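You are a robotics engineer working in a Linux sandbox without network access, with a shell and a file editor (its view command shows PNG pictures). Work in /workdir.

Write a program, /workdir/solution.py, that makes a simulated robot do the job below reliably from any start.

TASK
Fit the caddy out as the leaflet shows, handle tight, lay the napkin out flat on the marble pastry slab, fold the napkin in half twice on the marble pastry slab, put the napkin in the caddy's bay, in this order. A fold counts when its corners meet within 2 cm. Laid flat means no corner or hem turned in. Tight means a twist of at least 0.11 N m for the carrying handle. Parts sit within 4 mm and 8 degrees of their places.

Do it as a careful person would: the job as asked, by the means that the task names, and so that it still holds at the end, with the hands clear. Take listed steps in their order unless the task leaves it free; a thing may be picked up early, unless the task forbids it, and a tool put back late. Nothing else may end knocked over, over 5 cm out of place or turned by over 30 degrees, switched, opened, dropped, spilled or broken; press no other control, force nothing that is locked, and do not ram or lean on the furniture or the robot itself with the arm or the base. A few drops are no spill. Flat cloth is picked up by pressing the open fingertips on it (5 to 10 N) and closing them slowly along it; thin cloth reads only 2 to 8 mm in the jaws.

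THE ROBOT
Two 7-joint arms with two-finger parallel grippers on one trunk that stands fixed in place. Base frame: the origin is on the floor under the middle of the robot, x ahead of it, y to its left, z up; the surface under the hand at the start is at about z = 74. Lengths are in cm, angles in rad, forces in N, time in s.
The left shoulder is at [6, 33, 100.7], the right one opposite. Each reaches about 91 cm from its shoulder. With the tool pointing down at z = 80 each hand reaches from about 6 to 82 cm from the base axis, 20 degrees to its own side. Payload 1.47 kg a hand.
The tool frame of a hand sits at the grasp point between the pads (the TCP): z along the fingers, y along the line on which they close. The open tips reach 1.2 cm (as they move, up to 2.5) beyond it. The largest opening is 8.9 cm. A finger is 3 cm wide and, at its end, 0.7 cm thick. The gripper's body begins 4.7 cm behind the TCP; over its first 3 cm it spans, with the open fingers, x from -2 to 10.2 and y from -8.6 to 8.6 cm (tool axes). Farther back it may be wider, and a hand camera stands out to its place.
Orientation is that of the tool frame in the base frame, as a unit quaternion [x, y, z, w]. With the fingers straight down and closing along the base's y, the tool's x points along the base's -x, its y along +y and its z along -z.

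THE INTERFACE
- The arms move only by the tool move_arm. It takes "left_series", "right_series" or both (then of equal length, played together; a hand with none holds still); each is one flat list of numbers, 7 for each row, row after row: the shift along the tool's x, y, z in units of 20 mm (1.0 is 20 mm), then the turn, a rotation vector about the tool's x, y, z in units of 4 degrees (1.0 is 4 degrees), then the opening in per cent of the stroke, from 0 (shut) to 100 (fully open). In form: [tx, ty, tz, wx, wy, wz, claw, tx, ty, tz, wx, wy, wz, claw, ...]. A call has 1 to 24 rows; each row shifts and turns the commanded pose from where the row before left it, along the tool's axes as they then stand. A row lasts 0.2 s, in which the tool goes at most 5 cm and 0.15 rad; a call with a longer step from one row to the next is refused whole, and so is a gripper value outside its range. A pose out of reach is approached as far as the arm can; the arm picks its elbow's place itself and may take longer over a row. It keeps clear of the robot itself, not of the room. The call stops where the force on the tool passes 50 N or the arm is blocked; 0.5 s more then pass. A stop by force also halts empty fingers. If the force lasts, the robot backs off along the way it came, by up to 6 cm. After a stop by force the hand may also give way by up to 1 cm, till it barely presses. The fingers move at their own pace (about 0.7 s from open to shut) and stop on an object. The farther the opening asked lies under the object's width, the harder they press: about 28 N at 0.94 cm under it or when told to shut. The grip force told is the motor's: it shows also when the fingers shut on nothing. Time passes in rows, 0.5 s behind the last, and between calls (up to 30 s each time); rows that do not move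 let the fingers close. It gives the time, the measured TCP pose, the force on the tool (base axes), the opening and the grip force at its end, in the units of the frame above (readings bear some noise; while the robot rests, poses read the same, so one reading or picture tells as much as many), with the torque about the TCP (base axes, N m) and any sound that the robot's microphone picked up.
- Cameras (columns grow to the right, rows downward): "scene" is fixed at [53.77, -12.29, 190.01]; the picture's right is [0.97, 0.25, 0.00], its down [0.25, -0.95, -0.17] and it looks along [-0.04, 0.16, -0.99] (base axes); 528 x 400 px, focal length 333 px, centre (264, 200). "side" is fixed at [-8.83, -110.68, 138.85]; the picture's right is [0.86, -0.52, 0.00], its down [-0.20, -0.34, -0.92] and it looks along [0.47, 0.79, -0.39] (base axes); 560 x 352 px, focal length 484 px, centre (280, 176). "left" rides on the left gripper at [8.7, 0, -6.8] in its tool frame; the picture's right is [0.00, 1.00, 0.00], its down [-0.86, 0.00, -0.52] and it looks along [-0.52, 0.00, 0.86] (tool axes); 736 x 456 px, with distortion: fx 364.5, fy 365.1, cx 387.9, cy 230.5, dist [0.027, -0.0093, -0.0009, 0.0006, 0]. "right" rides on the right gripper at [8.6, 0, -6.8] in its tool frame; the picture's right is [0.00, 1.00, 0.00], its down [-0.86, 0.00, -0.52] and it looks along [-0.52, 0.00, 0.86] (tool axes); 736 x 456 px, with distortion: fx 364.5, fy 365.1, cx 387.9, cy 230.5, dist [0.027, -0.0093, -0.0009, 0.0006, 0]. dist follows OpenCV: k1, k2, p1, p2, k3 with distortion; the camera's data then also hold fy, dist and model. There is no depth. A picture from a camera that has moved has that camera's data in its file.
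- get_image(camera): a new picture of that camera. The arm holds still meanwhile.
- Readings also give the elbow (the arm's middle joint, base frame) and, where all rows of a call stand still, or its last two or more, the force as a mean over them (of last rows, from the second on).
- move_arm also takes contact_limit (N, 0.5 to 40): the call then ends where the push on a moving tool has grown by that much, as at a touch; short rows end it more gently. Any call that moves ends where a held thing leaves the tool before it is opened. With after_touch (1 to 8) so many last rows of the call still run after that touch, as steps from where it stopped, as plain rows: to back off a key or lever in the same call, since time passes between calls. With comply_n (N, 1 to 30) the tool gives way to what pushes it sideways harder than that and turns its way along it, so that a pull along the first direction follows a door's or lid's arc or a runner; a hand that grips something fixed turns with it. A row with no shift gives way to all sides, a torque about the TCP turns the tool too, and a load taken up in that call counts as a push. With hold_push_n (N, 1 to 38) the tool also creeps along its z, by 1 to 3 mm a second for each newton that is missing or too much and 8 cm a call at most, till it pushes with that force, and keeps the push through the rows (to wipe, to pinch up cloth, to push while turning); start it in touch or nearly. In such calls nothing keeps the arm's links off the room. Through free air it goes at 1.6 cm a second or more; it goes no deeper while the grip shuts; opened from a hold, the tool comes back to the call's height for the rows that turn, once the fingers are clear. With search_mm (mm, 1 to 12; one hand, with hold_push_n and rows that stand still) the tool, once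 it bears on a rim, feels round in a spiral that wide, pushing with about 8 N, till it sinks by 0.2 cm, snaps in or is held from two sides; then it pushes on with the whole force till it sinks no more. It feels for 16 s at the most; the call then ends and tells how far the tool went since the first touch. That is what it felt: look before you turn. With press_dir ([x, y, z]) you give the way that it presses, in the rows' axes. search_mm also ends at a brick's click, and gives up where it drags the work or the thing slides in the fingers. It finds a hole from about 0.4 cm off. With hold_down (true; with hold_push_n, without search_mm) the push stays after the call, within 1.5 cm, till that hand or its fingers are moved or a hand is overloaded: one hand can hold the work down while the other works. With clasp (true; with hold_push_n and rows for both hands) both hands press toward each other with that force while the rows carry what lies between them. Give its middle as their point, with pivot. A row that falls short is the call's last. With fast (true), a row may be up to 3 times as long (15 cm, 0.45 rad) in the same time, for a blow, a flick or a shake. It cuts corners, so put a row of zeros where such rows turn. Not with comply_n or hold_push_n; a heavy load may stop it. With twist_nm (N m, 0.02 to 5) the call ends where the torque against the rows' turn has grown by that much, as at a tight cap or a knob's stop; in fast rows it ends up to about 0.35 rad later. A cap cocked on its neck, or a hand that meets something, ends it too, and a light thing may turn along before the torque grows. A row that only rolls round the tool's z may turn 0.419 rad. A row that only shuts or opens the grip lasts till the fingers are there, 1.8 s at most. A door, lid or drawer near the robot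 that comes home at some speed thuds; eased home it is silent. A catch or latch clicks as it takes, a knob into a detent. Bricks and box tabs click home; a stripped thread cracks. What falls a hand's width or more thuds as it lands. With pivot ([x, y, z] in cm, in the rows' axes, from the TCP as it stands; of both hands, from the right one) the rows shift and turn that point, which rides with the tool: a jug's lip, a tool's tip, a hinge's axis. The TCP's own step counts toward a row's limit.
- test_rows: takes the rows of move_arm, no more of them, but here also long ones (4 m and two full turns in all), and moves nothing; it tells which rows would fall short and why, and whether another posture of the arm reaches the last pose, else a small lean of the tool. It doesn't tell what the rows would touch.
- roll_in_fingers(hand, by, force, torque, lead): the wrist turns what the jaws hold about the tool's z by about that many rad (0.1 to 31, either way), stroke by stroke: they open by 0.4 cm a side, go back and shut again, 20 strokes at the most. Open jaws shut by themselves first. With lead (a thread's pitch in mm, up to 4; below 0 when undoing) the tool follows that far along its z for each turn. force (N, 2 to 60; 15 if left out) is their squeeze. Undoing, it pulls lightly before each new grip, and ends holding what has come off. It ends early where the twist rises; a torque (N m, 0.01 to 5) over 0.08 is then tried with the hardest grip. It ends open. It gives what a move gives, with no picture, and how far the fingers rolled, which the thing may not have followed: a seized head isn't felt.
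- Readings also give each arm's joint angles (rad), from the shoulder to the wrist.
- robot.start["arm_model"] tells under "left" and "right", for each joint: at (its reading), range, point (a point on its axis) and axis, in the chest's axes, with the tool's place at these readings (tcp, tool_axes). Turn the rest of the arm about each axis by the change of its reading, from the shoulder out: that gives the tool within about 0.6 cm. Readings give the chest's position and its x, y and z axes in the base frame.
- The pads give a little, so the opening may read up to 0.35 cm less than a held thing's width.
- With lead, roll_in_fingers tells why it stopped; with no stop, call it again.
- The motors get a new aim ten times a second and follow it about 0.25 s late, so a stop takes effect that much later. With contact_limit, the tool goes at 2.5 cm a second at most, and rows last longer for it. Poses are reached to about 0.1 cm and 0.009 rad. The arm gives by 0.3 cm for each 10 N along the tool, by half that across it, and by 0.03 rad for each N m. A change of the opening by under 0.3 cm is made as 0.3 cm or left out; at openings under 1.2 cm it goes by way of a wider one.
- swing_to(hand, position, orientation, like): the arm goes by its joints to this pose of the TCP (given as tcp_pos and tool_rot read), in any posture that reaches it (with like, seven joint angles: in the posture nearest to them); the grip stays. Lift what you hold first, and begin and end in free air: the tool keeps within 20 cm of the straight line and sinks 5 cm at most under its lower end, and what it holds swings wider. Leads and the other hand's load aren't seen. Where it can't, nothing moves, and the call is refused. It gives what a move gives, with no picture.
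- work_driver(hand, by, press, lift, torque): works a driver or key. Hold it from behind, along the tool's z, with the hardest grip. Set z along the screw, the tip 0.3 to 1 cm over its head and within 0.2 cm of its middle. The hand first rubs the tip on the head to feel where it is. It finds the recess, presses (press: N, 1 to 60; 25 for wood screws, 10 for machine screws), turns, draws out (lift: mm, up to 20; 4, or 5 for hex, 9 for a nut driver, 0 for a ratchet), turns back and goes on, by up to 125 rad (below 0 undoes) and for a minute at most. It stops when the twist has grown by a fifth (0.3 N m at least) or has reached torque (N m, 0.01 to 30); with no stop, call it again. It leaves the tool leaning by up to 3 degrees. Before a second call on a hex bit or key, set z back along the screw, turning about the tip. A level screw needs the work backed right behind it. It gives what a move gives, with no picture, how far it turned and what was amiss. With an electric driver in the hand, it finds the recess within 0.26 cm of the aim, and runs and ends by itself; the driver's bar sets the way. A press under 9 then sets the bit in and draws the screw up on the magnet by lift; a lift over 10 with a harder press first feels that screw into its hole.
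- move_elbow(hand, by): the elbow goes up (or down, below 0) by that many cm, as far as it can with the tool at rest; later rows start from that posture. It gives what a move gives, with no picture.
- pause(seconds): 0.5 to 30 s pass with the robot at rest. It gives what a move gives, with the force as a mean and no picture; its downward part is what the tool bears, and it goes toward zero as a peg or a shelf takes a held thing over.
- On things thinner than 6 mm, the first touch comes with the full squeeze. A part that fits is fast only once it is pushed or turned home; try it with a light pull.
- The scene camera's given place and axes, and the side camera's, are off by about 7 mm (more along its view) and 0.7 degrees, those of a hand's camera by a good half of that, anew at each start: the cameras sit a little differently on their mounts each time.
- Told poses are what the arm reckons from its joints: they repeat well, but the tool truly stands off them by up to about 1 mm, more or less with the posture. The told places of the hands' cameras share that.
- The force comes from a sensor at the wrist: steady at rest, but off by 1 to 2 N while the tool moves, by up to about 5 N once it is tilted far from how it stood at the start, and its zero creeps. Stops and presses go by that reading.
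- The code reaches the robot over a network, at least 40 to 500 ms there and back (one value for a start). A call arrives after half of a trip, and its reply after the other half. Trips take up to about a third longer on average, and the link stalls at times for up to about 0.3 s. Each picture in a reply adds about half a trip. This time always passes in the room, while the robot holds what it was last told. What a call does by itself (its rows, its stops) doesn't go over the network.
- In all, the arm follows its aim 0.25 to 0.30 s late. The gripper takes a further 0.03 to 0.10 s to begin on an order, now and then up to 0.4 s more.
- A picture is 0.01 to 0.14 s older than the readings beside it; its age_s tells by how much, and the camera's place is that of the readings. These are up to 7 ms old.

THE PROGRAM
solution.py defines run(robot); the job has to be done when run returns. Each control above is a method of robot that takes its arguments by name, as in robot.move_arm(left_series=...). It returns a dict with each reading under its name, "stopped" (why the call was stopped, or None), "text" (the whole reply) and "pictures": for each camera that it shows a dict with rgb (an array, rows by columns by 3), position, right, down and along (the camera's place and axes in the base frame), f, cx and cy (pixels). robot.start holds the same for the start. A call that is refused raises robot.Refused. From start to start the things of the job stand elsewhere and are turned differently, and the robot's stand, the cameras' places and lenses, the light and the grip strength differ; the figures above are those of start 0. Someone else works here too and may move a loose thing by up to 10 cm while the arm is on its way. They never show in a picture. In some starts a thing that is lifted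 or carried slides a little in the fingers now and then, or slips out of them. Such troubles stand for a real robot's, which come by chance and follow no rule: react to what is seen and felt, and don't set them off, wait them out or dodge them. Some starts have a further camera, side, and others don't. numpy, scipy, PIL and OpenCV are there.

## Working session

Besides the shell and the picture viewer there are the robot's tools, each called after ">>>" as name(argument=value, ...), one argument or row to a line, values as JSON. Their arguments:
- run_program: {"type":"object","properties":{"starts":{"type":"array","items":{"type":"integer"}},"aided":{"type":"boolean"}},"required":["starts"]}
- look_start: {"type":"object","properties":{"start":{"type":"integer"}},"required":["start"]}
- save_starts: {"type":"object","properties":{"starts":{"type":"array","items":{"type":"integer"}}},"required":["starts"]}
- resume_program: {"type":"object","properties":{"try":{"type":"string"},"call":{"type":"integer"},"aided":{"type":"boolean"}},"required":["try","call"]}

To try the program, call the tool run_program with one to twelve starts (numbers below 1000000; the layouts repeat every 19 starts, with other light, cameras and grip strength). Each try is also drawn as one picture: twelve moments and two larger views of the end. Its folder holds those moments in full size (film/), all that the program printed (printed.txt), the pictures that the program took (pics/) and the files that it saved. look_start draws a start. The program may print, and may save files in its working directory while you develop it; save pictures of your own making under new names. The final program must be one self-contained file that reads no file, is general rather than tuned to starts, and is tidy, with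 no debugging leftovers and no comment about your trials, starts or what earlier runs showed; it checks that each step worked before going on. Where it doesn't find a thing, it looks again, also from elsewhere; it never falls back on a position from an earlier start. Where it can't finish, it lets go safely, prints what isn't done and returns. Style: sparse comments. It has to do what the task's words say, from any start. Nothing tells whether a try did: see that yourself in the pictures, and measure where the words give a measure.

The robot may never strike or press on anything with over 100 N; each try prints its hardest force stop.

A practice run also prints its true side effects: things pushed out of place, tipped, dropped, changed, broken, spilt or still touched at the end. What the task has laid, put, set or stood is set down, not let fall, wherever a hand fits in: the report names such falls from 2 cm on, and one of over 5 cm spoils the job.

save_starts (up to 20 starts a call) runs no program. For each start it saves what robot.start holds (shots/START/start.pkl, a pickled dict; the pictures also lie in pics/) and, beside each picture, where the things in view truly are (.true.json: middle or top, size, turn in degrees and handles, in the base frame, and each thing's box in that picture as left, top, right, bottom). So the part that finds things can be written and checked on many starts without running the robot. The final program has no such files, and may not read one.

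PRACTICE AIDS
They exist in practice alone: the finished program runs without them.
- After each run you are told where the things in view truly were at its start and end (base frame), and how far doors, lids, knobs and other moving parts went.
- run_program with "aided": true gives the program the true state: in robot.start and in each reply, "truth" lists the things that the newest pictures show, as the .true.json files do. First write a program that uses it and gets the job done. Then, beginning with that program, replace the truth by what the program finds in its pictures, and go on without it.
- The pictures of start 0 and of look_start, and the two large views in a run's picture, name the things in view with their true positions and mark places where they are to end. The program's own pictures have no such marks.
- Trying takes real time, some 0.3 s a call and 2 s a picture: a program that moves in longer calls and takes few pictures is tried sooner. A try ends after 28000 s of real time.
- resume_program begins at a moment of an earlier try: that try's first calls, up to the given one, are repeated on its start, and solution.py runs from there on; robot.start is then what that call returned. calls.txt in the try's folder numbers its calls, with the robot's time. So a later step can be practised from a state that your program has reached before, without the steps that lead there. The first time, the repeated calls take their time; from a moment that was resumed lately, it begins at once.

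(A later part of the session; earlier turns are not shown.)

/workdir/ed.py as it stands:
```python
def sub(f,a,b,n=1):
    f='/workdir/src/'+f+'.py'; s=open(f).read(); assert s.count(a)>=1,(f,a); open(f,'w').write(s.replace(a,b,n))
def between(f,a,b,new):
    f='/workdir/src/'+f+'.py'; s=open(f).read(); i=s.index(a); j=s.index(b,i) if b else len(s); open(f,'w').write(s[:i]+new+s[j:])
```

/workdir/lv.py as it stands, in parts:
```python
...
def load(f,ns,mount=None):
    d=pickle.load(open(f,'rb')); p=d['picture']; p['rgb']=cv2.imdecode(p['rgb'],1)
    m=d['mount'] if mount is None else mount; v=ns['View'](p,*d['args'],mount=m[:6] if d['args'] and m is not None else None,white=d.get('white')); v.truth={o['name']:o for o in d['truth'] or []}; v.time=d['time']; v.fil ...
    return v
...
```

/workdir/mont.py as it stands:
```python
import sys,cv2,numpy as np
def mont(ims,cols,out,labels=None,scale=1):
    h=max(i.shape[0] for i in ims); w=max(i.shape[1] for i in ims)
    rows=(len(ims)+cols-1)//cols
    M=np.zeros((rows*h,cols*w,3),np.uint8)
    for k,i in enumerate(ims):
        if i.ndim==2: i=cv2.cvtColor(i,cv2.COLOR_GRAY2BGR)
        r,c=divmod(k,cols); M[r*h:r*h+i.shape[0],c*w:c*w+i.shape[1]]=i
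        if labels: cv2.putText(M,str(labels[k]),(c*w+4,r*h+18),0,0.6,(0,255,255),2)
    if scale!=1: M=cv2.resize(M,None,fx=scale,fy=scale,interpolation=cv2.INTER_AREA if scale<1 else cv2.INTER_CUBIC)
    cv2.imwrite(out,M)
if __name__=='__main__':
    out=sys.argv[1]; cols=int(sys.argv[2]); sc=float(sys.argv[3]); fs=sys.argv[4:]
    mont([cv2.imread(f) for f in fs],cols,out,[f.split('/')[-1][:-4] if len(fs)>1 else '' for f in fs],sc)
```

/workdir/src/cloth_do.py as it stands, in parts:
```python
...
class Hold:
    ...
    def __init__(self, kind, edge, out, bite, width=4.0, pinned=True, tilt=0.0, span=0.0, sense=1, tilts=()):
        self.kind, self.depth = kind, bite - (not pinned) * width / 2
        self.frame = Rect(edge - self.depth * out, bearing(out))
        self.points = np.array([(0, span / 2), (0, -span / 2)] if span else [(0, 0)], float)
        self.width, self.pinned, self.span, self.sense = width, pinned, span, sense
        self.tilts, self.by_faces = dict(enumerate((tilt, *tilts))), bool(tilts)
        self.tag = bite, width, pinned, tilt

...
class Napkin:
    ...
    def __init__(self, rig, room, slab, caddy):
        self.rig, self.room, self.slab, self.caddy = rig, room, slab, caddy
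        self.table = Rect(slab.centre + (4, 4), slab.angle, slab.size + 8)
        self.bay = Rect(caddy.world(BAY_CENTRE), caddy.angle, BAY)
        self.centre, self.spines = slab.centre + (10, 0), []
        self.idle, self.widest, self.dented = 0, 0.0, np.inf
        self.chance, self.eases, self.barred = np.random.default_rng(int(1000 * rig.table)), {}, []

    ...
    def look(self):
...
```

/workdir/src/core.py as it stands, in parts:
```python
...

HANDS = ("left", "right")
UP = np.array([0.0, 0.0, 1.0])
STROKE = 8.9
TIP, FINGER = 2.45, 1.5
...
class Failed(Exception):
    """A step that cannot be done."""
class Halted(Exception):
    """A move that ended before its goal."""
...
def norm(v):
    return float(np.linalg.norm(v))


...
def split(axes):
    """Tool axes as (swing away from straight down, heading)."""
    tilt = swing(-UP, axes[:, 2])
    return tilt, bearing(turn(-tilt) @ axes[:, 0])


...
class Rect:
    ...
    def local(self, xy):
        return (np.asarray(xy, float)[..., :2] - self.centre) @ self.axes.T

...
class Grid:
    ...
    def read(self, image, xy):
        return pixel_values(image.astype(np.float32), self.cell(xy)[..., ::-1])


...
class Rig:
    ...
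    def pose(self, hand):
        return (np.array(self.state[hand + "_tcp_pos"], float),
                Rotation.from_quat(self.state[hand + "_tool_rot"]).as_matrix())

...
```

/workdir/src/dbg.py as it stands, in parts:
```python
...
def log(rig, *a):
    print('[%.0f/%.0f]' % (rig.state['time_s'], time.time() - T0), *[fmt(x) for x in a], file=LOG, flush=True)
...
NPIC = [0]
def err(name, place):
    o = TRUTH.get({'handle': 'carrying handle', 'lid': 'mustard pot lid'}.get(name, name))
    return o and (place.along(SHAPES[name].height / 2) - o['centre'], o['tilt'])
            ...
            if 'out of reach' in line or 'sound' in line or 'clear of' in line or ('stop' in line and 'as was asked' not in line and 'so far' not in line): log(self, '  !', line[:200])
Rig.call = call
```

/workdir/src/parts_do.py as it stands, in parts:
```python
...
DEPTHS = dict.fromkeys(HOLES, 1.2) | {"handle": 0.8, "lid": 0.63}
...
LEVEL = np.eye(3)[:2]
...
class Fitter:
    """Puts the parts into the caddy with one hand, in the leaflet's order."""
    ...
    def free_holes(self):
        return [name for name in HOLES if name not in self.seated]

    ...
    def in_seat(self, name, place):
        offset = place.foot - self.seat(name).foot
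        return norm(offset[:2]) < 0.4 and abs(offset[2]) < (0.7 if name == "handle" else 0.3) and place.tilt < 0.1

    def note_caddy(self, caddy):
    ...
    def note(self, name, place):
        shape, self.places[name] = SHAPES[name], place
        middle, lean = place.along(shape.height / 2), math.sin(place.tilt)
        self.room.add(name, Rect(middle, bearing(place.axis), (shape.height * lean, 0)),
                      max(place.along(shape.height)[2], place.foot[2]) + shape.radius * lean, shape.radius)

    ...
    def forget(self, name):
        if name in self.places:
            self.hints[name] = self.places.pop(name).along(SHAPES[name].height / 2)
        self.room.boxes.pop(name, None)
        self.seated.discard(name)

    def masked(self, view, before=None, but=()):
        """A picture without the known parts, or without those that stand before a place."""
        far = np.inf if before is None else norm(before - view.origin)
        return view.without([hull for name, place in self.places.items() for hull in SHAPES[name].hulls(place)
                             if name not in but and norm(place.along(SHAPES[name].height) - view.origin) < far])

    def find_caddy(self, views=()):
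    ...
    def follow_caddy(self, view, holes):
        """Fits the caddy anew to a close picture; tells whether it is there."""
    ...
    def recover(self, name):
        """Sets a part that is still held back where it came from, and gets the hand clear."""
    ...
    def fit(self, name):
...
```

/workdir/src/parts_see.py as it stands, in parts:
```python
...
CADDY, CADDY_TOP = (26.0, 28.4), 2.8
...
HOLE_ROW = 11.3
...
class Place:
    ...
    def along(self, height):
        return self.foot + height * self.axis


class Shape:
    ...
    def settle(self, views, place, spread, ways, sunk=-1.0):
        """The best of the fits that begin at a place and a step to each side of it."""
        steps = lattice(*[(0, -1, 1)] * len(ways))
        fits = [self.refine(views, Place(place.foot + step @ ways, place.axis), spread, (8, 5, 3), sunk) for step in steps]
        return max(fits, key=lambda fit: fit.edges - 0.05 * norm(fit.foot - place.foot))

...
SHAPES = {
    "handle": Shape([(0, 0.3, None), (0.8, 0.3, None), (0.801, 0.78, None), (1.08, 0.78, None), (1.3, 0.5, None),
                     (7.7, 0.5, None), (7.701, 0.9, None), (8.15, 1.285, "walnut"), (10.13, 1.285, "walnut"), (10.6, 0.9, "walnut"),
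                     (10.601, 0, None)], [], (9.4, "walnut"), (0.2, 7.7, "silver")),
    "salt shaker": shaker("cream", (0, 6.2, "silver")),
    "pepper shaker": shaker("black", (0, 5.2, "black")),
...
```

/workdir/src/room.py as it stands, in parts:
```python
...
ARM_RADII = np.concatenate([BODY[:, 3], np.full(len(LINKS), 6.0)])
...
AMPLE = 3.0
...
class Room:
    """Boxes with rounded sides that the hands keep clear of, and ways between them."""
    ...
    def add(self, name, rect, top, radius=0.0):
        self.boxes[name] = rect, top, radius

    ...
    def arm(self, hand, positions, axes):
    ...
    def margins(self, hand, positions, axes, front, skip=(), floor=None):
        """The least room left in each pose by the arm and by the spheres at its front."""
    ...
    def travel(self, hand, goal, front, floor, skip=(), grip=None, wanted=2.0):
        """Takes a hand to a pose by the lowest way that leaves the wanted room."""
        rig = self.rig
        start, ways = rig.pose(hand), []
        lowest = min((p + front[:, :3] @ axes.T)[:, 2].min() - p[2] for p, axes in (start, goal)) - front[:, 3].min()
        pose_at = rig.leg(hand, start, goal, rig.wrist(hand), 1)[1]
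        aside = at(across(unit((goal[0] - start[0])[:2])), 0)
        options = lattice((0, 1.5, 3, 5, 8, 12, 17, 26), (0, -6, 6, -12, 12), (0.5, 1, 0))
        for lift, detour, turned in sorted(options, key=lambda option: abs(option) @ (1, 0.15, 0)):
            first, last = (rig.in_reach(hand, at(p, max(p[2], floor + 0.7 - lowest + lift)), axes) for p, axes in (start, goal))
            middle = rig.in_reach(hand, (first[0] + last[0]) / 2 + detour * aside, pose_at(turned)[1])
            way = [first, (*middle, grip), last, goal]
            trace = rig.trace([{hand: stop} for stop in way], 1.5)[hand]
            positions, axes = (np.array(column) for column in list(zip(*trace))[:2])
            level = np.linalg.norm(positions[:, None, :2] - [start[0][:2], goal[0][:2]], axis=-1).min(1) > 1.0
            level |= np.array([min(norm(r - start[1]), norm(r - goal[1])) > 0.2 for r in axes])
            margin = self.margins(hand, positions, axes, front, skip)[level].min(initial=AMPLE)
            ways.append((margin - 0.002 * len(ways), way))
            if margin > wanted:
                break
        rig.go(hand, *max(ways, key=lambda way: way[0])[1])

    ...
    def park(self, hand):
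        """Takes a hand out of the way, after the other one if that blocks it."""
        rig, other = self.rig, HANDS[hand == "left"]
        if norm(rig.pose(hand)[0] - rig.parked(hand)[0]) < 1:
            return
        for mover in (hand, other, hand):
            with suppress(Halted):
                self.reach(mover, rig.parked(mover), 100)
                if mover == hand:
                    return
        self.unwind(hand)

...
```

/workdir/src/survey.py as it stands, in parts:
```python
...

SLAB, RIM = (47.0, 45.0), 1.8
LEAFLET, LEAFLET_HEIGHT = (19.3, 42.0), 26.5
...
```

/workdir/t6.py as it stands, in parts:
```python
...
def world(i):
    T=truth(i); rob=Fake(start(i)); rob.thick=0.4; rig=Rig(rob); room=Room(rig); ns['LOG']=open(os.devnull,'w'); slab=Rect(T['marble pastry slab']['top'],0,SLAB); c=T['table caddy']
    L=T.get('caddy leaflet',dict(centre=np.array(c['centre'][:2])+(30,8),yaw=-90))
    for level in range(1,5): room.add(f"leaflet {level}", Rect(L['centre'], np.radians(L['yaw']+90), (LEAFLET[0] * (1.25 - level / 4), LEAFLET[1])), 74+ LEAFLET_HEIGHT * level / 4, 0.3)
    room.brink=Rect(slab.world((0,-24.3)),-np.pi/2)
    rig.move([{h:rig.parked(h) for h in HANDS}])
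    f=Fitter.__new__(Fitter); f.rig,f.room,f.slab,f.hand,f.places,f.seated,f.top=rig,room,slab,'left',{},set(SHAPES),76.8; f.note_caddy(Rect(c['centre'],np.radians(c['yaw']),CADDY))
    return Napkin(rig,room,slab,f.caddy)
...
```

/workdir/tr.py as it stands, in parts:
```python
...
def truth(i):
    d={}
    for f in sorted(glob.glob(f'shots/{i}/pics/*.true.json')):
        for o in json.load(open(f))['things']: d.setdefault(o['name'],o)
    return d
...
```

View /tmp/a.png

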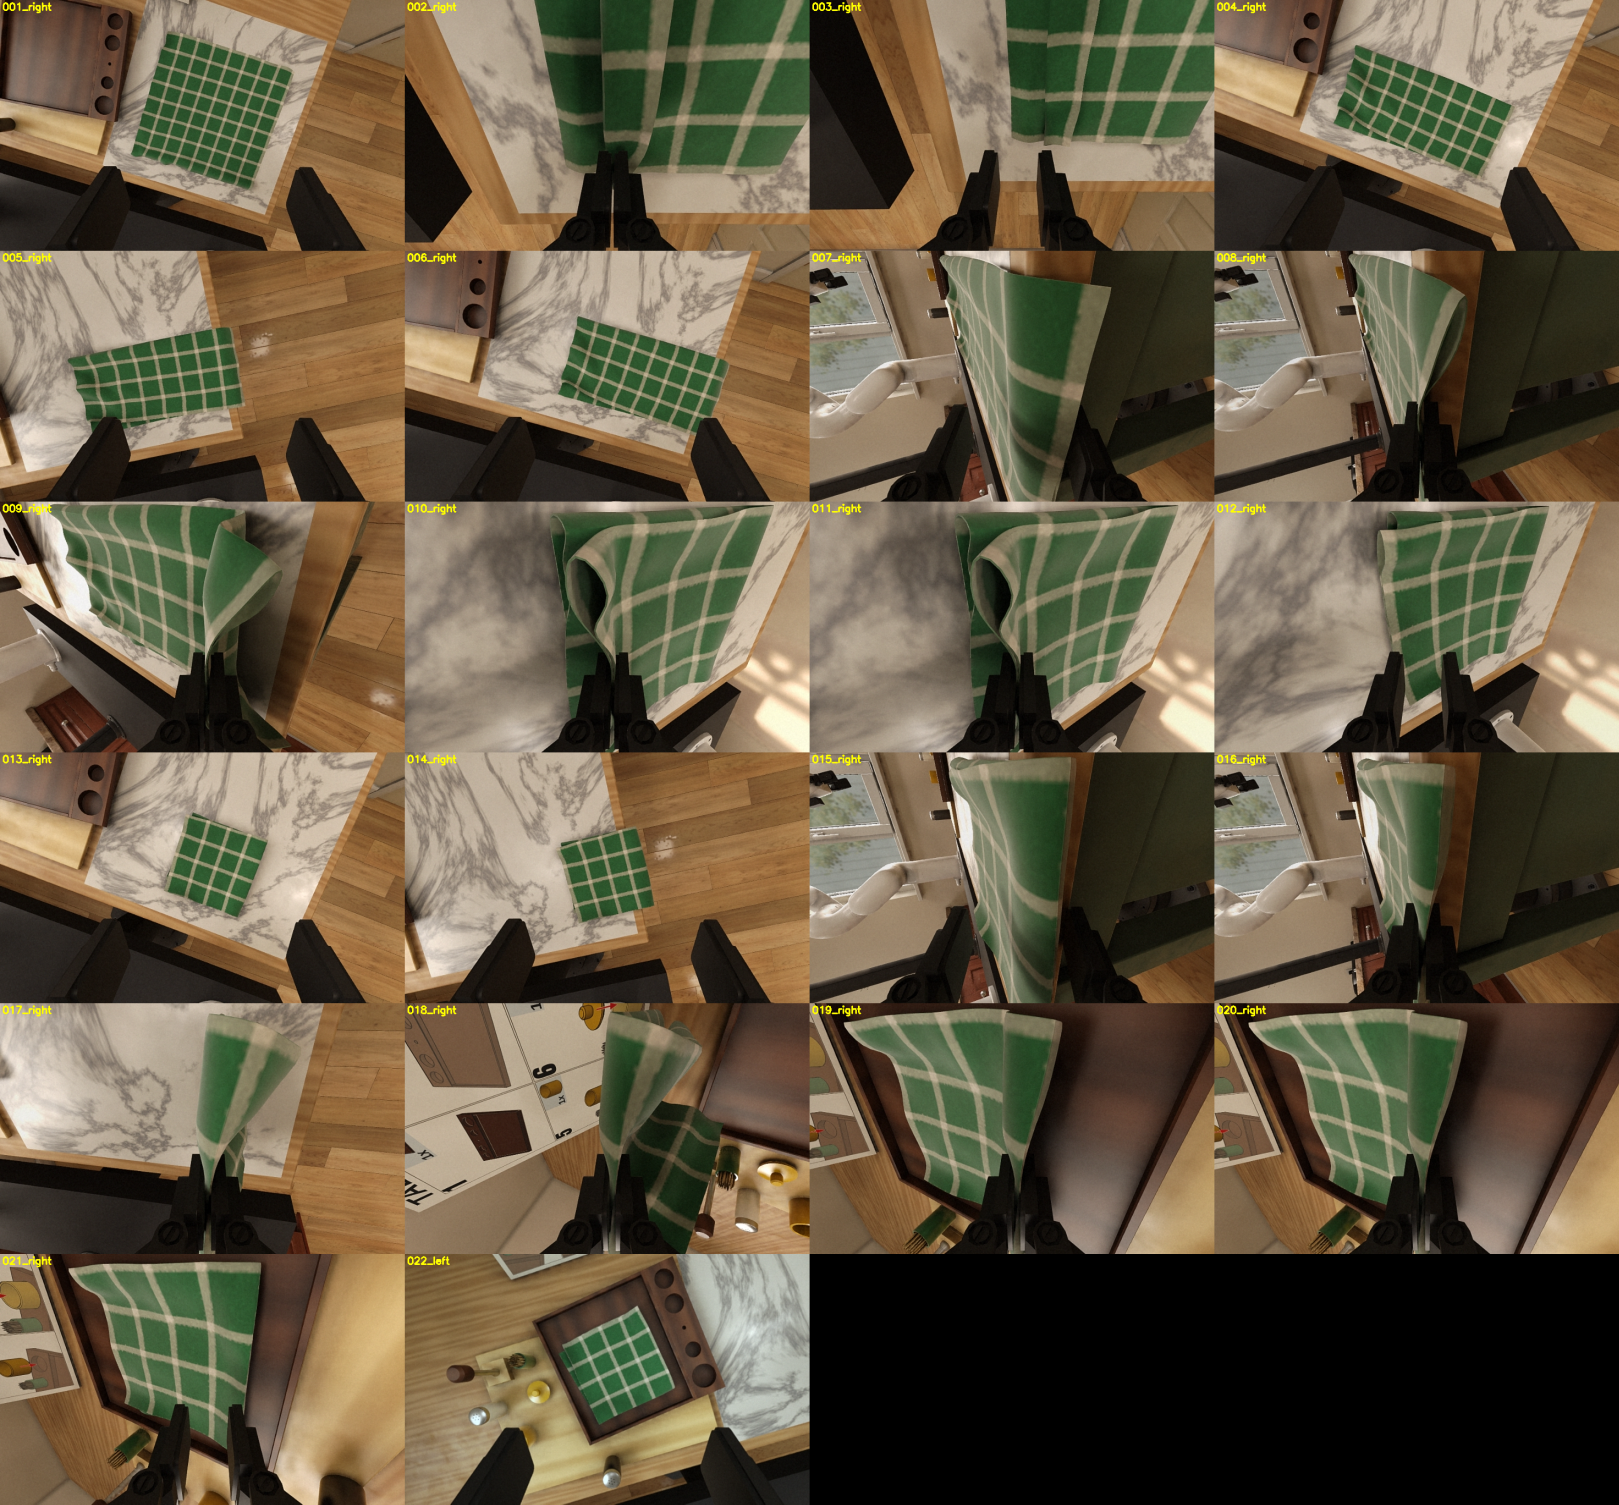

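```bash
cd /workdir; cat src/parts_do.py; cat src/exp5.py
```

```text
# ---------------------------------------------------------------- fitting the caddy out

# For each part: how far above its foot the fingertips end, and its width there.
GRASPS = {"handle": (6.8, 2.6), "salt shaker": (2.1, 3.4), "pepper shaker": (2.1, 3.4),
          "toothpick holder": (2.0, 2.8), "mustard pot": (1.8, 4.4), "lid": (1.25, 1.4)}
DEPTHS = dict.fromkeys(HOLES, 1.2) | {"handle": 0.8, "lid": 0.63}
# How far a part has to sink to be in its hole, and where to try for the hole.
SUNK = dict.fromkeys(HOLES, 0.6) | {"handle": 0.35, "lid": 0.3}
PECKS = [at(radius * ray(2 * np.pi * i / count), 0) for radius, count in ((0, 1), (0.2, 6), (0, 1), (0.4, 9)) for i in range(count)]
# Heights over the table of the table, the board, the bay's floor, the caddy's top, and of the handle in its block.
LEVELS, BLOCK = np.array([0.0, 1.0, CADDY_TOP - BAY_DEPTH, CADDY_TOP]), 1.8
LEVEL = np.eye(3)[:2]
HOVER = 3.2
TWIST, PITCH_MM = 0.16, 1.0


def percent(width):
    return min(100 * width / STROKE, 100)


class Fitter:
    """Puts the parts into the caddy with one hand, in the leaflet's order."""

    def __init__(self, rig, room, slab, views):
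        self.rig, self.room, self.slab, self.hand = rig, room, slab, "left"
        self.top, self.caddy = rig.table + CADDY_TOP, None
        self.places, self.hints, self.seated = {}, {}, set()
        self.load, self.tight = None, False
        self.find_caddy([view for view in views if view.hand])

    def free_holes(self):
        return [name for name in HOLES if name not in self.seated]

    def seat(self, name):
        if name == "lid":
            return Place(self.seat("mustard pot").along(SHAPES["mustard pot"].height - DEPTHS[name]))
        return Place(at(self.caddy.world((HOLES[name][0], HOLE_ROW)), self.top - DEPTHS[name]))

    def in_seat(self, name, place):
        offset = place.foot - self.seat(name).foot
        return norm(offset[:2]) < 0.4 and abs(offset[2]) < (0.7 if name == "handle" else 0.3) and place.tilt < 0.1

    def note_caddy(self, caddy):
        self.caddy = caddy
        width, length = CADDY
        for name, centre, size in (("row", (0, HOLE_ROW), (width, 5.8)), ("end", (0, 0.4 - length / 2), (width, 0.8)),
                                   ("side", (width / 2 - 0.4, 0), (0.8, length)),
                                   ("other side", (0.4 - width / 2, 0), (0.8, length))):
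            self.room.add("caddy " + name, Rect(caddy.world(centre), caddy.angle, size), self.top)
        for name in self.seated:
            self.note(name, self.seat(name))

    def shift_caddy(self, shift):
        self.note_caddy(Rect(self.caddy.centre + shift[:2], self.caddy.angle, CADDY))

    def note(self, name, place):
        shape, self.places[name] = SHAPES[name], place
        middle, lean = place.along(shape.height / 2), math.sin(place.tilt)
        self.room.add(name, Rect(middle, bearing(place.axis), (shape.height * lean, 0)),
                      max(place.along(shape.height)[2], place.foot[2]) + shape.radius * lean, shape.radius)

    def note_found(self, name, place):
        """Notes a loose part; an upright one stands on a surface of known height."""
        levels = self.rig.table + (np.array([BLOCK]) if name == "handle" else LEVELS)
        level = levels[np.argmin(abs(levels - place.foot[2]))]
        if place.tilt < 0.1 and abs(level - place.foot[2]) < 0.4 and not self.in_seat(name, place):
            place = Place(at(place.along(SHAPES[name].height / 2), level))
            if name == "handle":
                self.room.add("block", Rect(place.foot, 0), level + 0.8, 3.2)
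        self.note(name, place)

    def forget(self, name):
        if name in self.places:
            self.hints[name] = self.places.pop(name).along(SHAPES[name].height / 2)
        self.room.boxes.pop(name, None)
        self.seated.discard(name)

    def masked(self, view, before=None, but=()):
        """A picture without the known parts, or without those that stand before a place."""
        far = np.inf if before is None else norm(before - view.origin)
        return view.without([hull for name, place in self.places.items() for hull in SHAPES[name].hulls(place)
                             if name not in but and norm(place.along(SHAPES[name].height) - view.origin) < far])

    def find_caddy(self, views=()):
        first = self.caddy.centre if self.caddy else self.slab.centre + (0, 40)
        for spot in [None] * bool(views) + [first + shift for shift in ((0, 0), (10, -12), (-5, 15))]:
            if spot is not None:
                views = [self.room.view(self.hand, spot, 46, offset) for offset in ((-6, 0), (6, -12))]
            caddy = find_caddy(views, self.rig.table, self.free_holes(), self.caddy)
            log(self.rig, 'caddy', find_caddy.info, caddy and (caddy.centre, np.degrees(caddy.angle)), TRUTH.get('table caddy'))
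            if caddy:
                return self.note_caddy(caddy)
        raise Failed("the caddy was not found")

    def follow_caddy(self, view, holes):
        """Fits the caddy anew to a close picture; tells whether it is there."""
        views, old = [self.masked(view)], self.caddy
        for steps, least in (((0,), 0.62), ((0, -0.7, 0.7, -1.4, 1.4), 0.5)):
            guesses = [Rect(old.centre + shift, old.angle, CADDY) for shift in lattice(steps, steps)]
            caddy, share = fit_caddy(views, guesses, self.rig.table, holes, 0.35)
            log(self.rig, ' caddy', caddy.centre - old.centre, np.degrees(caddy.angle - old.angle), share)
            if share > least + 0.15 * (norm(caddy.centre - old.centre) > 0.5):
                self.note_caddy(caddy)
                return True
        return False

    def search(self, name, views, spot, half, floors, upright=False):
        grid = Grid(spot, half, 0.25 if half < 20 else 0.5, self.rig.table)
        free = self.room.distance(grid.points, [box for box in self.room.boxes if "leaflet" not in box]) > 0.5
        return SHAPES[name].search([self.masked(view) for view in views], grid, free & (grid.xy[..., 0] > 18),
                                   self.rig.table + np.array(floors), upright)

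    def sweep(self, spot):
        """Looks at a wide area from three sides; notes the parts that clearly stand there, and hints of the others."""
        views = [self.room.view(self.hand, spot + (ahead, 0), 46, offset)
                 for ahead, offset in ((4, (-8, -22)), (7, (5, 0)), (0, (-2, 20)))]
        for upright in (True, False):
            for name in [name for name in SHAPES if name not in self.places]:
                place = self.search(name, views, spot, 36, (0, 1, 1.7), upright)
                log(self.rig, 'found', NPIC[0], name, place.foot, place.axis, place.edges, place.score, 'ERR', err(name, place))
                if upright and place.edges > 0.6 and place.score > 0.61:
                    self.note_found(name, place)
                elif not upright and place.score > 0.4:
                    self.hints[name] = place.along(SHAPES[name].height / 2)

    def study(self, name):
        """Looks closely at where a part was last seen, for the part in any position."""
        spot, seat = self.hints.pop(name), self.seat(name)
        out = self.rig.outward(self.hand, spot)
        views = [self.room.view(self.hand, spot, 30, 12 * ray(out + side)) for side in (-1.9, 0, 1.9)]
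        place = SHAPES[name].settle([self.masked(view, seat.along(SHAPES[name].height / 2)) for view in views], seat,
                                    (0.25, 0.25, 0.02), 0.25 * LEVEL, DEPTHS[name] + 0.02)
        if not (place.edges > 0.55 and place.score > 0.5 and self.in_seat(name, place)):
            place = self.search(name, views, spot, 14, [*LEVELS, seat.foot[2] - self.rig.table])
        log(self.rig, 'studied', NPIC[0], name, place.foot, place.axis, place.edges, place.score, 'ERR', err(name, place))
        if place.edges > 0.5 and place.score > 0.45:
            self.note_found(name, place)

    def locate(self, name):
        away = unit(self.caddy.centre - self.slab.centre)
        for shift in (None, 20 * away, (0, 0), 38 * away, 20 * away + (16, 0), 20 * away - (16, 0), -30 * away):
            if name not in self.places and shift is not None:
                self.hints.clear()
                self.sweep(self.caddy.centre + shift)
            for other in [other for other in SHAPES if other in self.hints]:
                self.study(other)
            if name in self.places:
                return self.places[name]
        raise Failed(f"the {name} was not found")

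    def best_pose(self, name, feet, turns, held, front, floor, cost=0.0):
        """Of the poses that put a held part's foot at these places, turned so, the one with most room."""
        rig, hand = self.rig, self.hand
        axes = turns @ held[1].T
        positions = feet - axes @ held[0]
        margin = np.minimum(self.room.margins(hand, positions, axes, front, [name], floor),
                            self.room.margins(hand, positions + 6 * UP, axes, front, [name]))
        wrist = np.array([wrap(split(r)[1] - rig.outward(hand, p)) for p, r in zip(positions, axes)])
        margin = np.minimum(margin, 10 * (WRIST_RANGE - abs(wrist)))
        merit = np.minimum(margin, 0.3) * 8 + np.minimum(margin, 1.5) - cost - 0.03 * abs(wrist - rig.wrist(hand))
        best = np.argmax(merit)
        return merit[best], margin[best], (positions[best], axes[best])

    def setting(self, name, held, foot, floor):
        """The best pose to set a held part upright at a place, if possible with that place in sight."""
        turns = turn(np.outer(np.radians(np.arange(0, 360, 7.5)), UP))
        eyes = turns @ held[1].T @ (CAMERA - held[0]) + (HOVER + 1) * UP
        sight = self.room.distance(foot + np.linspace(0.3, 0.7, 8)[:, None] * eyes[:, None], [name]).min(1)
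        return self.best_pose(name, foot, turns, held, finger_shape(GRASPS[name][1] + 0.9), floor, 0.6 * ramp(sight, 1, 0))

    def grasp(self, name, place):
        """The best pose to take a part at, and how wide to open for it."""
        height, width = GRASPS[name]
        lowest = min(place.foot[2], place.along(SHAPES[name].height)[2]) - SHAPES[name].radius * math.sin(place.tilt)
        spins = bearing(place.axis) + np.radians(np.arange(0, 360, 10))
        turns, options = turn(swing(UP, place.axis)) @ turn(np.outer(spins, UP)), []
        for cock in (0, 0.2, -0.2, 0.35, -0.35, 0.55, 0.7, -0.55, -0.7):
            frame = tool(0, cock).T
            held = tip_length(width) * UP - frame @ UP * (height + FINGER * abs(math.sin(cock))), frame
            fits = self.setting(name, held, self.seat(name).foot, self.top)[1] > 0.3
            cost = abs(cock) * (2 + 6 * (name == "handle")) + 0.8 * (not fits)
            for gap in (1.8, 1.0):
                options.append((*self.best_pose(name, place.foot, turns, held, finger_shape(width + gap), lowest,
                                                cost + 0.5 * (gap < 1.5)), width + gap))
        _, margin, pose, opening = max(options, key=lambda option: option[0])
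        log(self.rig, ' grasp', margin, pose[0], split(pose[1]), opening)
        if margin < -0.3:
            raise Failed(f"there is no room to take the {name}")
        return pose, opening

    def take(self, name):
        """Grips a part where a last look shows it; gives its place."""
        rig, hand, shape = self.rig, self.hand, SHAPES[name]
        before = self.places[name]
        (position, axes), opening = self.grasp(name, before)
        back = UP * (shape.height - GRASPS[name][0] + 3.0 if before.tilt < 1 else 6.0)
        self.room.reach(hand, (position + back, axes), percent(opening))
        view = self.masked(rig.look(hand), before.along(shape.height / 2), [name])
        place = shape.settle([view], before, (0.3, 0.15, 0.03) if before.tilt > 1e-4 else (0.3, 0.04, 0.002),
                             0.35 * LEVEL, 0.75 if name == "handle" else -1.0)
        log(rig, 'close', NPIC[0], name, place.foot - before.foot, place.axis, place.edges, place.score, 'ERR', err(name, place))
        if not place.shown or norm(place.foot - before.foot) > 0.9:
            raise Halted(f"the {name} is not where it was")
        self.note(name, place)
        change = turn(swing(before.axis, place.axis))
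        position, axes = place.foot + change @ (position - before.foot), change @ axes
        rig.go(hand, (position + back - 1.5 * UP, axes))
        if rig.go(hand, (position, axes), step=0.6, contact_limit=4) and rig.pose(hand)[0][2] > position[2] + 0.6:
            raise Halted("the fingers met something")
        rig.go(hand, (None, None, 0))
        log(rig, ' shut', rig.width(hand), rig.force(hand), rig.pose(hand)[0] - position)
        self.check_hold(name)
        return place

    def holds(self, name):
        return abs(self.rig.width(self.hand) - GRASPS[name][1] + 0.05) < 0.4

    def check_hold(self, name):
        if not self.holds(name):
            raise Halted(f"the {name} is not in the fingers")

    def held(self, place):
        """A part's foot and axes as seen from the tool."""
        position, axes = self.rig.pose(self.hand)
        return axes.T @ (place.foot - position), axes.T @ turn(swing(UP, place.axis))

    def placed(self, held):
        position, axes = self.rig.pose(self.hand)
        return Place(position + axes @ held[0], axes @ held[1][:, 2])

    def carry(self, name, held, pose):
        shape = SHAPES[name]
        load = [(*(held[0] + z * held[1][:, 2]), shape.radius) for z in np.arange(0, shape.height, 1.5)]
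        front = np.concatenate([finger_shape(GRASPS[name][1]), load])
        self.room.travel(self.hand, pose, front, self.top + 1.0, [name], wanted=1.2)
        self.check_hold(name)

    def inspect(self, name, held):
        """Looks at the held part and at where it goes; gives how it is held."""
        rig, shape = self.rig, SHAPES[name]
        view, expected = rig.look(self.hand), self.placed(held)
        clear = self.masked(view, expected.along(shape.height / 2), [name])
        place = shape.settle([clear], expected, (0.25, 0.03, 0.02 if name == "handle" else 0.004), 0.25 * view.pose[1].T[:1])
        log(rig, 'held', NPIC[0], name, view.pose[1].T @ (place.foot - expected.foot), place.axis - expected.axis, place.edges, place.score, 'ERR', err(name, place), rig.width(self.hand))
        if not place.shown or norm(place.foot - expected.foot) > 0.35:
            slid = [shape.refine([clear], Place(expected.along(-drop), expected.axis), (0.08, 0.3, 0.004), (8, 5, 3))
                    for drop in np.arange(0, 3.0, 0.3)]
            place = max([place, *slid], key=lambda fit: fit.edges)
            log(rig, ' SLID', view.pose[1].T @ (place.foot - expected.foot), place.edges, place.score, 'ERR', err(name, place))
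        if place.edges < 0.3:
            raise Halted(f"the {name} lies askew in the fingers")
        self.note(name, place)
        if name == "lid":
            seat = self.seat("mustard pot")
            pot = SHAPES["mustard pot"].settle([self.masked(view, but=["mustard pot"])], seat, (0.3, 0.04, 0.002),
                                               0.3 * LEVEL, DEPTHS["mustard pot"])
            log(rig, ' pot', pot.foot - seat.foot, pot.edges, 'ERR', err('mustard pot', pot))
            if pot.edges > 0.5:
                self.shift_caddy(pot.foot - seat.foot)
                return self.held(place)
        elif self.follow_caddy(view, self.free_holes()):
            return self.held(place)
        raise Halted("the caddy is not where it was")

    def lower(self, name, held, foot, pecks):
        """Lowers the held part upright until it bears, at one place after another; tells whether it sank in."""
        rig, hand, heights = self.rig, self.hand, []
        axes = turn(swing(self.placed(held).axis, UP)) @ rig.pose(hand)[1]
        for shift in pecks:
            position = foot + shift - axes @ held[0]
            hover = position + (DEPTHS[name] + 0.6) * UP
            rig.go(hand, rig.above(hand, hover[2] - rig.table), (hover, axes), (), step=1.5)
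            rig.go(hand, (position - 0.8 * UP, axes), step=0.2, contact_limit=3)
            log(rig, ' lowered', self.placed(held).foot - foot, rig.force(hand))
            if self.placed(held).foot[2] - foot[2] > 0.3:
                rig.play({hand: [[0] * 7] * 7}, hold_push_n=6, press_dir=list(axes.T @ -UP))
                log(rig, ' pressed', self.placed(held).foot - foot, rig.force(hand))
            self.check_hold(name)
            heights.append(self.placed(held).foot[2] - foot[2])
            if heights[-1] < max(np.median(heights), DEPTHS[name]) - SUNK[name]:
                return True
        return False

    def release(self, name):
        rig, hand = self.rig, self.hand
        self.load = None
        rig.move([{hand: (None, None, percent(max(rig.width(hand), GRASPS[name][1]) + 0.9)), "rows": 3}])
        height = rig.pose(hand)[0][2] - rig.table + SHAPES[name].height - GRASPS[name][0] + 3.0
        rig.go(hand, rig.above(hand, min(height, 20)), step=2.5)

    def tighten(self):
        """Screws the handle in, if the fingers are in line with it."""
        rig, rolled, self.load = self.rig, 0.0, None
        for _ in range(3 * (norm(split(rig.pose(self.hand)[1])[0]) < 0.08)):
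            stopped = rig.call("roll_in_fingers", hand=self.hand, by=25, force=20, torque=TWIST, lead=PITCH_MM)
            log(rig, 'roll', rig.pose(self.hand)[0], rig.width(self.hand), stopped, rig.state.get("fingers rolled"))
            rolled += abs(float(rig.state["fingers rolled"]))
            again, self.tight = self.tight, "torque asked for" in (stopped or "")
            if self.tight and (again or rolled > 12) or "nothing" in (stopped or ""):
                return

    def put(self, name, held):
        """Takes the held part to its seat and lets go of it."""
        rig, hand = self.rig, self.hand
        _, margin, pose = self.setting(name, held, self.seat(name).foot, self.top)
        log(rig, ' setting', margin, pose[0], split(pose[1]))
        if margin < 0.1:
            foot = at(self.caddy.world(BAY_CENTRE), self.top - BAY_DEPTH)
            pose = self.setting(name, held, foot, foot[2])[2]
            self.carry(name, held, (pose[0] + HOVER * UP, pose[1]))
            self.lower(name, held, foot, PECKS[:1])
            self.note(name, self.placed(held))
            self.load = None
            raise Halted(f"the {name} needs another grip")
        for pecks in (PECKS[:8], PECKS):
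            self.carry(name, held, (pose[0] + (DEPTHS[name] + HOVER) * UP, pose[1]))
            held = self.inspect(name, held)
            if self.lower(name, held, self.seat(name).foot, pecks):
                self.note(name, self.placed(held))
                return self.shift_caddy(self.placed(held).foot - self.seat(name).foot)
            rig.go(hand, (rig.pose(hand)[0] + HOVER * UP,), step=1.5)
        raise Halted(f"the {name} does not go in")

    def confirm(self, name):
        """Checks with the hand just above it that a part sits in its place."""
        view = self.rig.look(self.hand)
        self.note(name, self.seat(name))
        there = name == "lid" or self.follow_caddy(view, [hole for hole in self.free_holes() if hole != name])
        seat = self.seat(name)
        place = SHAPES[name].settle([self.masked(view, seat.along(SHAPES[name].height / 2), [name, "mustard pot"])],
                                    seat, (0.25, 0.25, 0.02), 0.25 * LEVEL, DEPTHS[name] + 0.02)
        log(self.rig, 'seated', NPIC[0], name, place.foot - seat.foot, place.tilt, place.edges, place.score, 'ERR', err(name, place), 'GOAL', err(name, seat))
        if not (there and place.shown and self.in_seat(name, place)):
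            raise Halted(f"the {name} does not sit in its place")

    def recover(self, name):
        """Sets a part that is still held back where it came from, and gets the hand clear."""
        rig, hand = self.rig, self.hand
        if self.load and self.holds(name):
            held, (position, axes), place = self.load
            self.carry(name, held, (position + 2.0 * UP, axes))
            rig.go(hand, (position - 0.5 * UP,), step=0.2, contact_limit=3)
            self.note(name, place)
        elif self.load:
            self.note(name, self.placed(self.load[0]))
        self.release(name)
        self.forget(name)
        self.find_caddy()

    def fit(self, name):
        rig, hand = self.rig, self.hand
        entered = self.in_seat(name, self.locate(name))
        if entered and (self.tight or name != "handle"):
            return
        place = self.take(name)
        if not entered:
            self.load = self.held(place), rig.pose(hand), place
            self.put(name, self.load[0])
        if name == "handle":
            self.tighten()
        self.release(name)
        self.confirm(name)
        if name == "handle" and not self.tight:
            raise Halted("the handle is not tight")

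    def fit_out(self):
        for name in SHAPES:
            for again in range(7):
                try:
                    if again:
                        self.recover(name)
                    self.fit(name)
                    break
                except Halted as halt:
                    log(self.rig, 'HALT', halt)
            else:
                raise Failed(f"the {name} could not be put in its place")
            self.seated.add(name)
            self.note(name, self.seat(name))
def run(robot):
    rig = Rig(robot); room = Room(rig)
    try:
        slab, views = survey(rig, room)
        fitter = Fitter(rig, room, slab, views)
        fitter.fit_out()
        room.view('left', fitter.caddy.centre, 35, (0, 0))
    except Exception:
        log(rig, traceback.format_exc())
```

```bash
cd /workdir; grep -n "def find_caddy" -B32 -A32 src/parts_see.py; grep -n "def settle" -A22 src/parts_see.py; grep -n "class Place" -A22 src/parts_see.py; for s in 20 24 25 26 32; do ls runs/011_start$s/view* 2>/dev/null | tail -1; done; ls -d runs/011*
```

```text
1-# ---------------------------------------------------------------- seeing the caddy and its parts
2-
3-CADDY, CADDY_TOP = (26.0, 28.4), 2.8
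4-BAY, BAY_CENTRE, BAY_DEPTH = (24.4, 21.0), (0, -2.85), 1.2
5-HOLE_ROW = 11.3
6-HOLES = {"handle": (-0.56, 0.38), "salt shaker": (-10.08, 1.76), "pepper shaker": (-5.32, 1.76),
7-         "toothpick holder": (3.85, 1.48), "mustard pot": (9.35, 2.29)}
8-
9-
10-def caddy_edges(eye, holes):
11-    """The rims of these holes and the caddy's outline, as seen from a place in its own frame."""
12-    corners = at(Rect((0, 0), 0, CADDY).corners(), 0)
13-    sides = [(a, b) for a, b in zip(corners, np.roll(corners, -1, 0))]
14-    points, ways = lines(*[(a - drop, b - drop) for a, b in sides
15-                           for drop in [1.8 * UP * (across(b - a) @ (eye - a)[:2] < 0)]], pitch=1.5)
16-    for x, radius in (HOLES[name] for name in holes):
17-        angles = np.linspace(0, 2 * np.pi, int(12 + 12 * radius), False)
18-        out = at(np.stack([np.cos(angles), np.sin(angles)], 1), 0)
19-        points, ways = np.concatenate([points, (x, HOLE_ROW, 0) + radius * out]), np.concatenate([ways, np.cross(UP, out)])
20-    return points, ways
21-
22-
23-def fit_caddy(views, guesses, table, holes, leeway=1.0):
24-    fits = [fit_outline(views, guess, table + CADDY_TOP, lambda eye: caddy_edges(eye, holes),
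25-                        (leeway, 0.04 * leeway, 0.04), (12, 7, 4, 2.5)) for guess in guesses]
26-    return max(fits, key=lambda fit: fit[2])[::2]
27-
28-
29:def find_caddy(views, table, holes, known=None):
30-    """The caddy's outline; its holes tell which way round it stands."""
31-    grid = Grid((52, 10), (42, 62), 0.5, table + CADDY_TOP - 0.4)
32-    votes = sum(view.sample((2 * view.paints["walnut"] - 1) * view.clear, grid.points) for view in views)
33-    rect, score = fit_rectangle(grid, votes / np.maximum(sum(view.sample(view.clear, grid.points) for view in views), 1),
34-                                CADDY, 1.5)
35-    angles = rect.angle + np.pi / 2 * np.arange(4)
36-    if known:
37-        angles = angles[abs(wrap(angles - known.angle)) < 0.9]
38-    caddy, share = fit_caddy(views, [Rect(rect.centre, angle, CADDY) for angle in angles], table, holes)
39-    find_caddy.info = score, share
40-    return caddy if score > 0.4 and share > 0.5 else None
41-
42-
43-def paint_map(views, paint, points, blur):
44-    """How much these points show a paint, and whether two pictures have them in sight."""
45-    seen = sum(view.sample(view.clear, points) for view in views)
46-    marks = sum(view.sample(cv2.blur(view.paints[paint] * view.clear, (blur, blur)), points) for view in views)
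47-    return marks / np.maximum(seen, 2), seen > 1.5
48-
49-
50-def peaks(marks, apart, count):
51-    tops = np.where(marks == ndimage.maximum_filter(marks, int(apart)), marks, -1)
52-    return np.unravel_index(np.argsort(-tops.ravel())[:count], marks.shape)
53-
54-
55-def sideways(axis, toward):
56-    """Two directions square to an axis, the first as near to `toward` as can be."""
57-    second = unit(np.cross(axis, toward + (1e-4, 2e-4, 0)))
58-    return np.cross(second, axis), second
59-
60-
61-class Place:
161:    def settle(self, views, place, spread, ways, sunk=-1.0):
162-        """The best of the fits that begin at a place and a step to each side of it."""
163-        steps = lattice(*[(0, -1, 1)] * len(ways))
164-        fits = [self.refine(views, Place(place.foot + step @ ways, place.axis), spread, (8, 5, 3), sunk) for step in steps]
165-        return max(fits, key=lambda fit: fit.edges - 0.05 * norm(fit.foot - place.foot))
166-
167-    def nearby(self, views, place):
168-        for span in (0.6, 0.1):
169-            steps = at(lattice(*[np.linspace(-span, span, 13)] * 2), 0)
170-            feet = place.foot + steps
171-            marks = self.likeness(views, feet, np.tile(place.axis, (len(feet), 1)))
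172-            place = Place(feet[np.argmax(marks - 0.01 * np.linalg.norm(steps, axis=1))], place.axis)
173-        return place
174-
175-    def standing(self, views, grid, allowed, floor, tilt):
176-        """Likely places of the part on a floor, upright or at a tilt."""
177-        height, paint = self.key
178-        z = floor + height * math.cos(tilt) + 0.3 * self.radius * math.sin(tilt)
179-        mark, seen = paint_map(views, paint, at(grid.xy, z), 9)
180-        mark = (mark - 0.8 * cv2.blur(mark, (int(7 / grid.step),) * 2)) * allowed * seen
181-        cells = peaks(mark, 2.5 / grid.step, 12 if tilt else 40)
182-        points = at(grid.xy[cells][:, None] + lattice(*[(-0.5, 0, 0.5)] * 2), z).reshape(-1, 3)
183-        angles = np.linspace(0, 2 * np.pi, 1 + int(20 * math.sin(tilt)), False)
61:class Place:
62-    """Where a part is: the middle of its foot and the direction of its axis."""
63-
64-    def __init__(self, foot, axis=UP, edges=0.0, colours=0.0):
65-        self.foot, self.axis = np.array(foot, float), unit(axis)
66-        self.edges, self.score = edges, 0.75 * edges + 0.25 * colours - max(0.25 - colours, 0)
67-        self.shown = edges > 0.4 and edges + colours / 2 > 0.55
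68-        self.tilt = math.acos(min(self.axis[2], 1.0))
69-
70-    def along(self, height):
71-        return self.foot + height * self.axis
72-
73-
74-class Shape:
75-    """A turned part: its profile as (height, radius, paint up to the next point), and the rims that show.
76-
77-    key is the (height, paint) that marks it standing, bar the (from, to, paint) that marks it lying.
78-    """
79-
80-    def __init__(self, profile, rims, key, bar, crisp=99.0):
81-        self.profile = np.array([point[:2] for point in profile], float)
82-        self.height, self.radius = self.profile.max(0)
83-        self.rims, self.key, self.bar, self.crisp = rims, key, bar, crisp
runs/011_start24/view_031_left.pkl
runs/011_start32/view_031_left.pkl
runs/011_start22
runs/011_start24
runs/011_start32
runs/011_start36
runs/011_start44
runs/011_start45
runs/011_start56
runs/011_start63
```

```bash
cd /workdir; cat > /tmp/e.py <<'E'
import sys; sys.path.insert(0,'/workdir')
from ed import *
f='parts_do'
between(f,"    def confirm(self, name):","    def recover(",'''    def sits(self, name, view):
        seat = self.seat(name)
        place = SHAPES[name].settle([self.masked(view, seat.along(SHAPES[name].height / 2), [name, "mustard pot"])],
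                                    seat, (0.25, 0.25, 0.02), 0.25 * LEVEL, DEPTHS[name] + 0.02)
        log(self.rig, 'seated', NPIC[0], name, place.foot - seat.foot, place.tilt, place.edges, place.score, 'ERR', err(name, place), 'GOAL', err(name, seat))
        return place.shown and self.in_seat(name, place)

    def confirm(self, name):
        """Checks with the hand just above it that a part sits in its place."""
        view = self.rig.look(self.hand)
        self.note(name, self.seat(name))
        there = name == "lid" or self.follow_caddy(view, [hole for hole in self.free_holes() if hole != name])
        if not (there and self.sits(name, view)):
            raise Halted(f"the {name} does not sit in its place")

    def misplaced(self):
        """Looks the fitted caddy over; gives the parts that show in their places from no side."""
        names = list(SHAPES)
        for offset in ((0, -16), (0, 14), (-12, -8), (12, 8)):
            view = self.room.view(self.hand, self.caddy.world((0, HOLE_ROW - 3)), 36, offset @ self.caddy.axes)
            if not self.follow_caddy(view, []):
                self.find_caddy()
            if not (names := [name for name in names if not self.sits(name, view)]):
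                break
        return names

''')
between(f,"    def fit_out(self):",None,'''    def fit_firmly(self, name):
        for again in range(7):
            with suppress(Halted):
                if again:
                    self.recover(name)
                self.fit(name)
                self.seated.add(name)
                return self.note(name, self.seat(name))
        raise Failed(f"the {name} could not be put in its place")

    def fit_out(self):
        """Fits the parts that are missing, until a look shows them all in their places."""
        for _ in range(3):
            for name in SHAPES:
                if name not in self.seated:
                    self.fit_firmly(name)
            if not (names := self.misplaced()):
                return
            for name in names:
                self.forget(name)
        raise Failed("not shown in place: " + ", ".join(names))
''')
sub('room','''            margin = self.margins(hand, positions, axes, front, skip)[level].min(initial=AMPLE)
''','''            apart = np.linalg.norm(self.arm(hand, positions, axes)[:, :, None] - other, axis=-1) - ARM_RADII[:, None] - ARM_RADII
            margin = np.minimum(self.margins(hand, positions, axes, front, skip), apart.min((1, 2)))[level].min(initial=AMPLE)
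''')
sub('room','''        start, ways = rig.pose(hand), []
''','''        start, ways = rig.pose(hand), []
        other = self.arm(OTHER[hand], *(part[None] for part in rig.pose(OTHER[hand])))[0]
''')
sub('room','''rig, other = self.rig, HANDS[hand == "left"]''','''rig, other = self.rig, OTHER[hand]''')
sub('core','''HANDS = ("left", "right")
''','''HANDS = ("left", "right")
OTHER = {"left": "right", "right": "left"}
''')
sub('survey','SLAB, RIM = (47.0, 45.0), 1.8','SLAB, RIM = (47.0, 45.0), 1.95')
sub('dbg','''Rig.call = call''','''Rig.call = call
def _hinit(self, *a):
    Exception.__init__(self, *a); print('   HALTED', str(a)[:150], file=LOG, flush=True)
Halted.__init__ = _hinit''')
E
python /tmp/e.py; cat > c17.py <<'E'
from lv import *
src=''.join(open(f'src/{n}.py').read()+'\n' for n in 'core survey room parts_see parts_do'.split()); ns={}; exec(src,ns); globals().update(ns)
ns['log']=lambda rig,*a:print(*[np.round(x,2) if isinstance(x,(np.ndarray,float)) else x for x in a[:7]]); ns['NPIC']=[0]; ns['err']=lambda *a:None; ns['TRUTH']={}
class R: table=74.0
for s in (24,32,36,45,56):
    v=load(sorted(glob.glob(f'runs/011_start{s}/view*'))[-1],ns); c=v.truth['table caddy']
    f=Fitter.__new__(Fitter); f.rig=R; R.table=v.table; f.room=Room(R); f.hand='left'; f.places={}; f.seated=set(SHAPES); f.top=v.table+2.8
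    f.note_caddy(Rect(np.array(c['centre'][:2])+0.2,np.radians(c['yaw']),CADDY)); print('==',s,f.caddy.local(v.origin).round(1),v.origin[2])
    print(f.follow_caddy(v,[]), find_caddy([v],74,[],f.caddy) is not None, find_caddy.info, [f.sits(n,v) for n in SHAPES])
E
python c17.py
```

```text
== 24 [ 0.5 -0. ] 109.07476823938838
 caddy [-0.08 -0.28] 0.27 1.0
seated 0 handle [-0.16 -0.22  0.06] 0.01 0.73 0.64
seated 0 salt shaker [-0.   -0.01  0.02] 0.01 0.92 0.81
seated 0 pepper shaker [-0.08 -0.    0.1 ] 0.0 0.57 0.29
seated 0 toothpick holder [-0.03 -0.04  0.11] 0.01 0.66 0.15
seated 0 mustard pot [-0.2   0.04  0.  ] 0.0 0.1 -0.45
seated 0 lid [-0.15  0.08  0.  ] 0.0 0.05 -0.19
True True (0.7452399134635925, 0.8953696909699745) [True, True, True, True, False, False]
== 32 [-0.1  0.3] 109.78419247144205
 caddy [-0.16 -0.24] 0.25 0.89
seated 0 handle [-0.04 -0.16 -0.01] 0.0 0.95 0.91
seated 0 salt shaker [-0.08 -0.03 -0.09] 0.01 0.95 0.83
seated 0 pepper shaker [-0.01 -0.05 -0.18] 0.02 0.61 0.54
seated 0 toothpick holder [-0.08 -0.    0.  ] 0.0 0.72 0.6
seated 0 mustard pot [-0.32  0.19  0.  ] 0.0 0.15 -0.33
seated 0 lid [0. 0. 0.] 0.0 0.0 -0.31
True True (0.7699149250984192, 0.5636892624477384) [True, True, True, True, False, False]
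== 36 [0.5 1. ] 109.43758487627724
 caddy [ 0.59 -0.24] 0.34 0.92
seated 0 handle [-0.51 -0.2  -0.06] 0.01 0.87 0.85
seated 0 salt shaker [-0.57  0.01 -0.09] 0.01 0.96 0.86
seated 0 pepper shaker [-0.53 -0.13 -0.11] 0.01 0.7 0.46
seated 0 toothpick holder [-0.42 -0.11 -0.1 ] 0.01 0.79 0.67
seated 0 mustard pot [-0.35 -0.35  0.  ] 0.0 0.3 -0.2
seated 0 lid [0. 0. 0.] 0.0 0.0 -0.31
True True (0.7548539638519287, 0.5631793289929752) [False, False, False, False, False, False]
== 45 [ 0.2 -0.5] 109.01853390764812
 caddy [ 0.29 -0.24] -0.39 0.96
seated 0 handle [-0.45 -0.21 -0.09] 0.01 0.92 0.88
seated 0 salt shaker [-0.5  -0.13 -0.07] 0.01 0.96 0.88
seated 0 pepper shaker [-0.52 -0.07 -0.06] 0.01 0.67 0.4
seated 0 toothpick holder [-0.44 -0.16 -0.14] 0.01 0.75 0.26
seated 0 mustard pot [0. 0. 0.] 0.0 0.0 -0.36
seated 0 lid [0. 0. 0.] 0.0 0.0 -0.59
True True (0.7373406291007996, 0.8485988726733374) [False, False, False, False, False, False]
== 56 [ 0.9 -0.1] 108.4003419353434
 caddy [-0.16 -0.15] -0.07 0.86
seated 0 handle [-0.02 -0.12 -0.02] 0.0 0.87 0.82
seated 0 salt shaker [-0.11  0.01 -0.  ] 0.0 0.96 0.84
seated 0 pepper shaker [-0.04 -0.08  0.05] 0.01 0.66 0.48
seated 0 toothpick holder [-0.   -0.05 -0.08] 0.0 0.76 0.25
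seated 0 mustard pot [-0.31  0.19  0.  ] 0.0 0.15 -0.35
seated 0 lid [0. 0. 0.] 0.0 0.0 -0.88
True True (0.7446228861808777, 0.607428187048022) [True, True, True, True, False, False]
```

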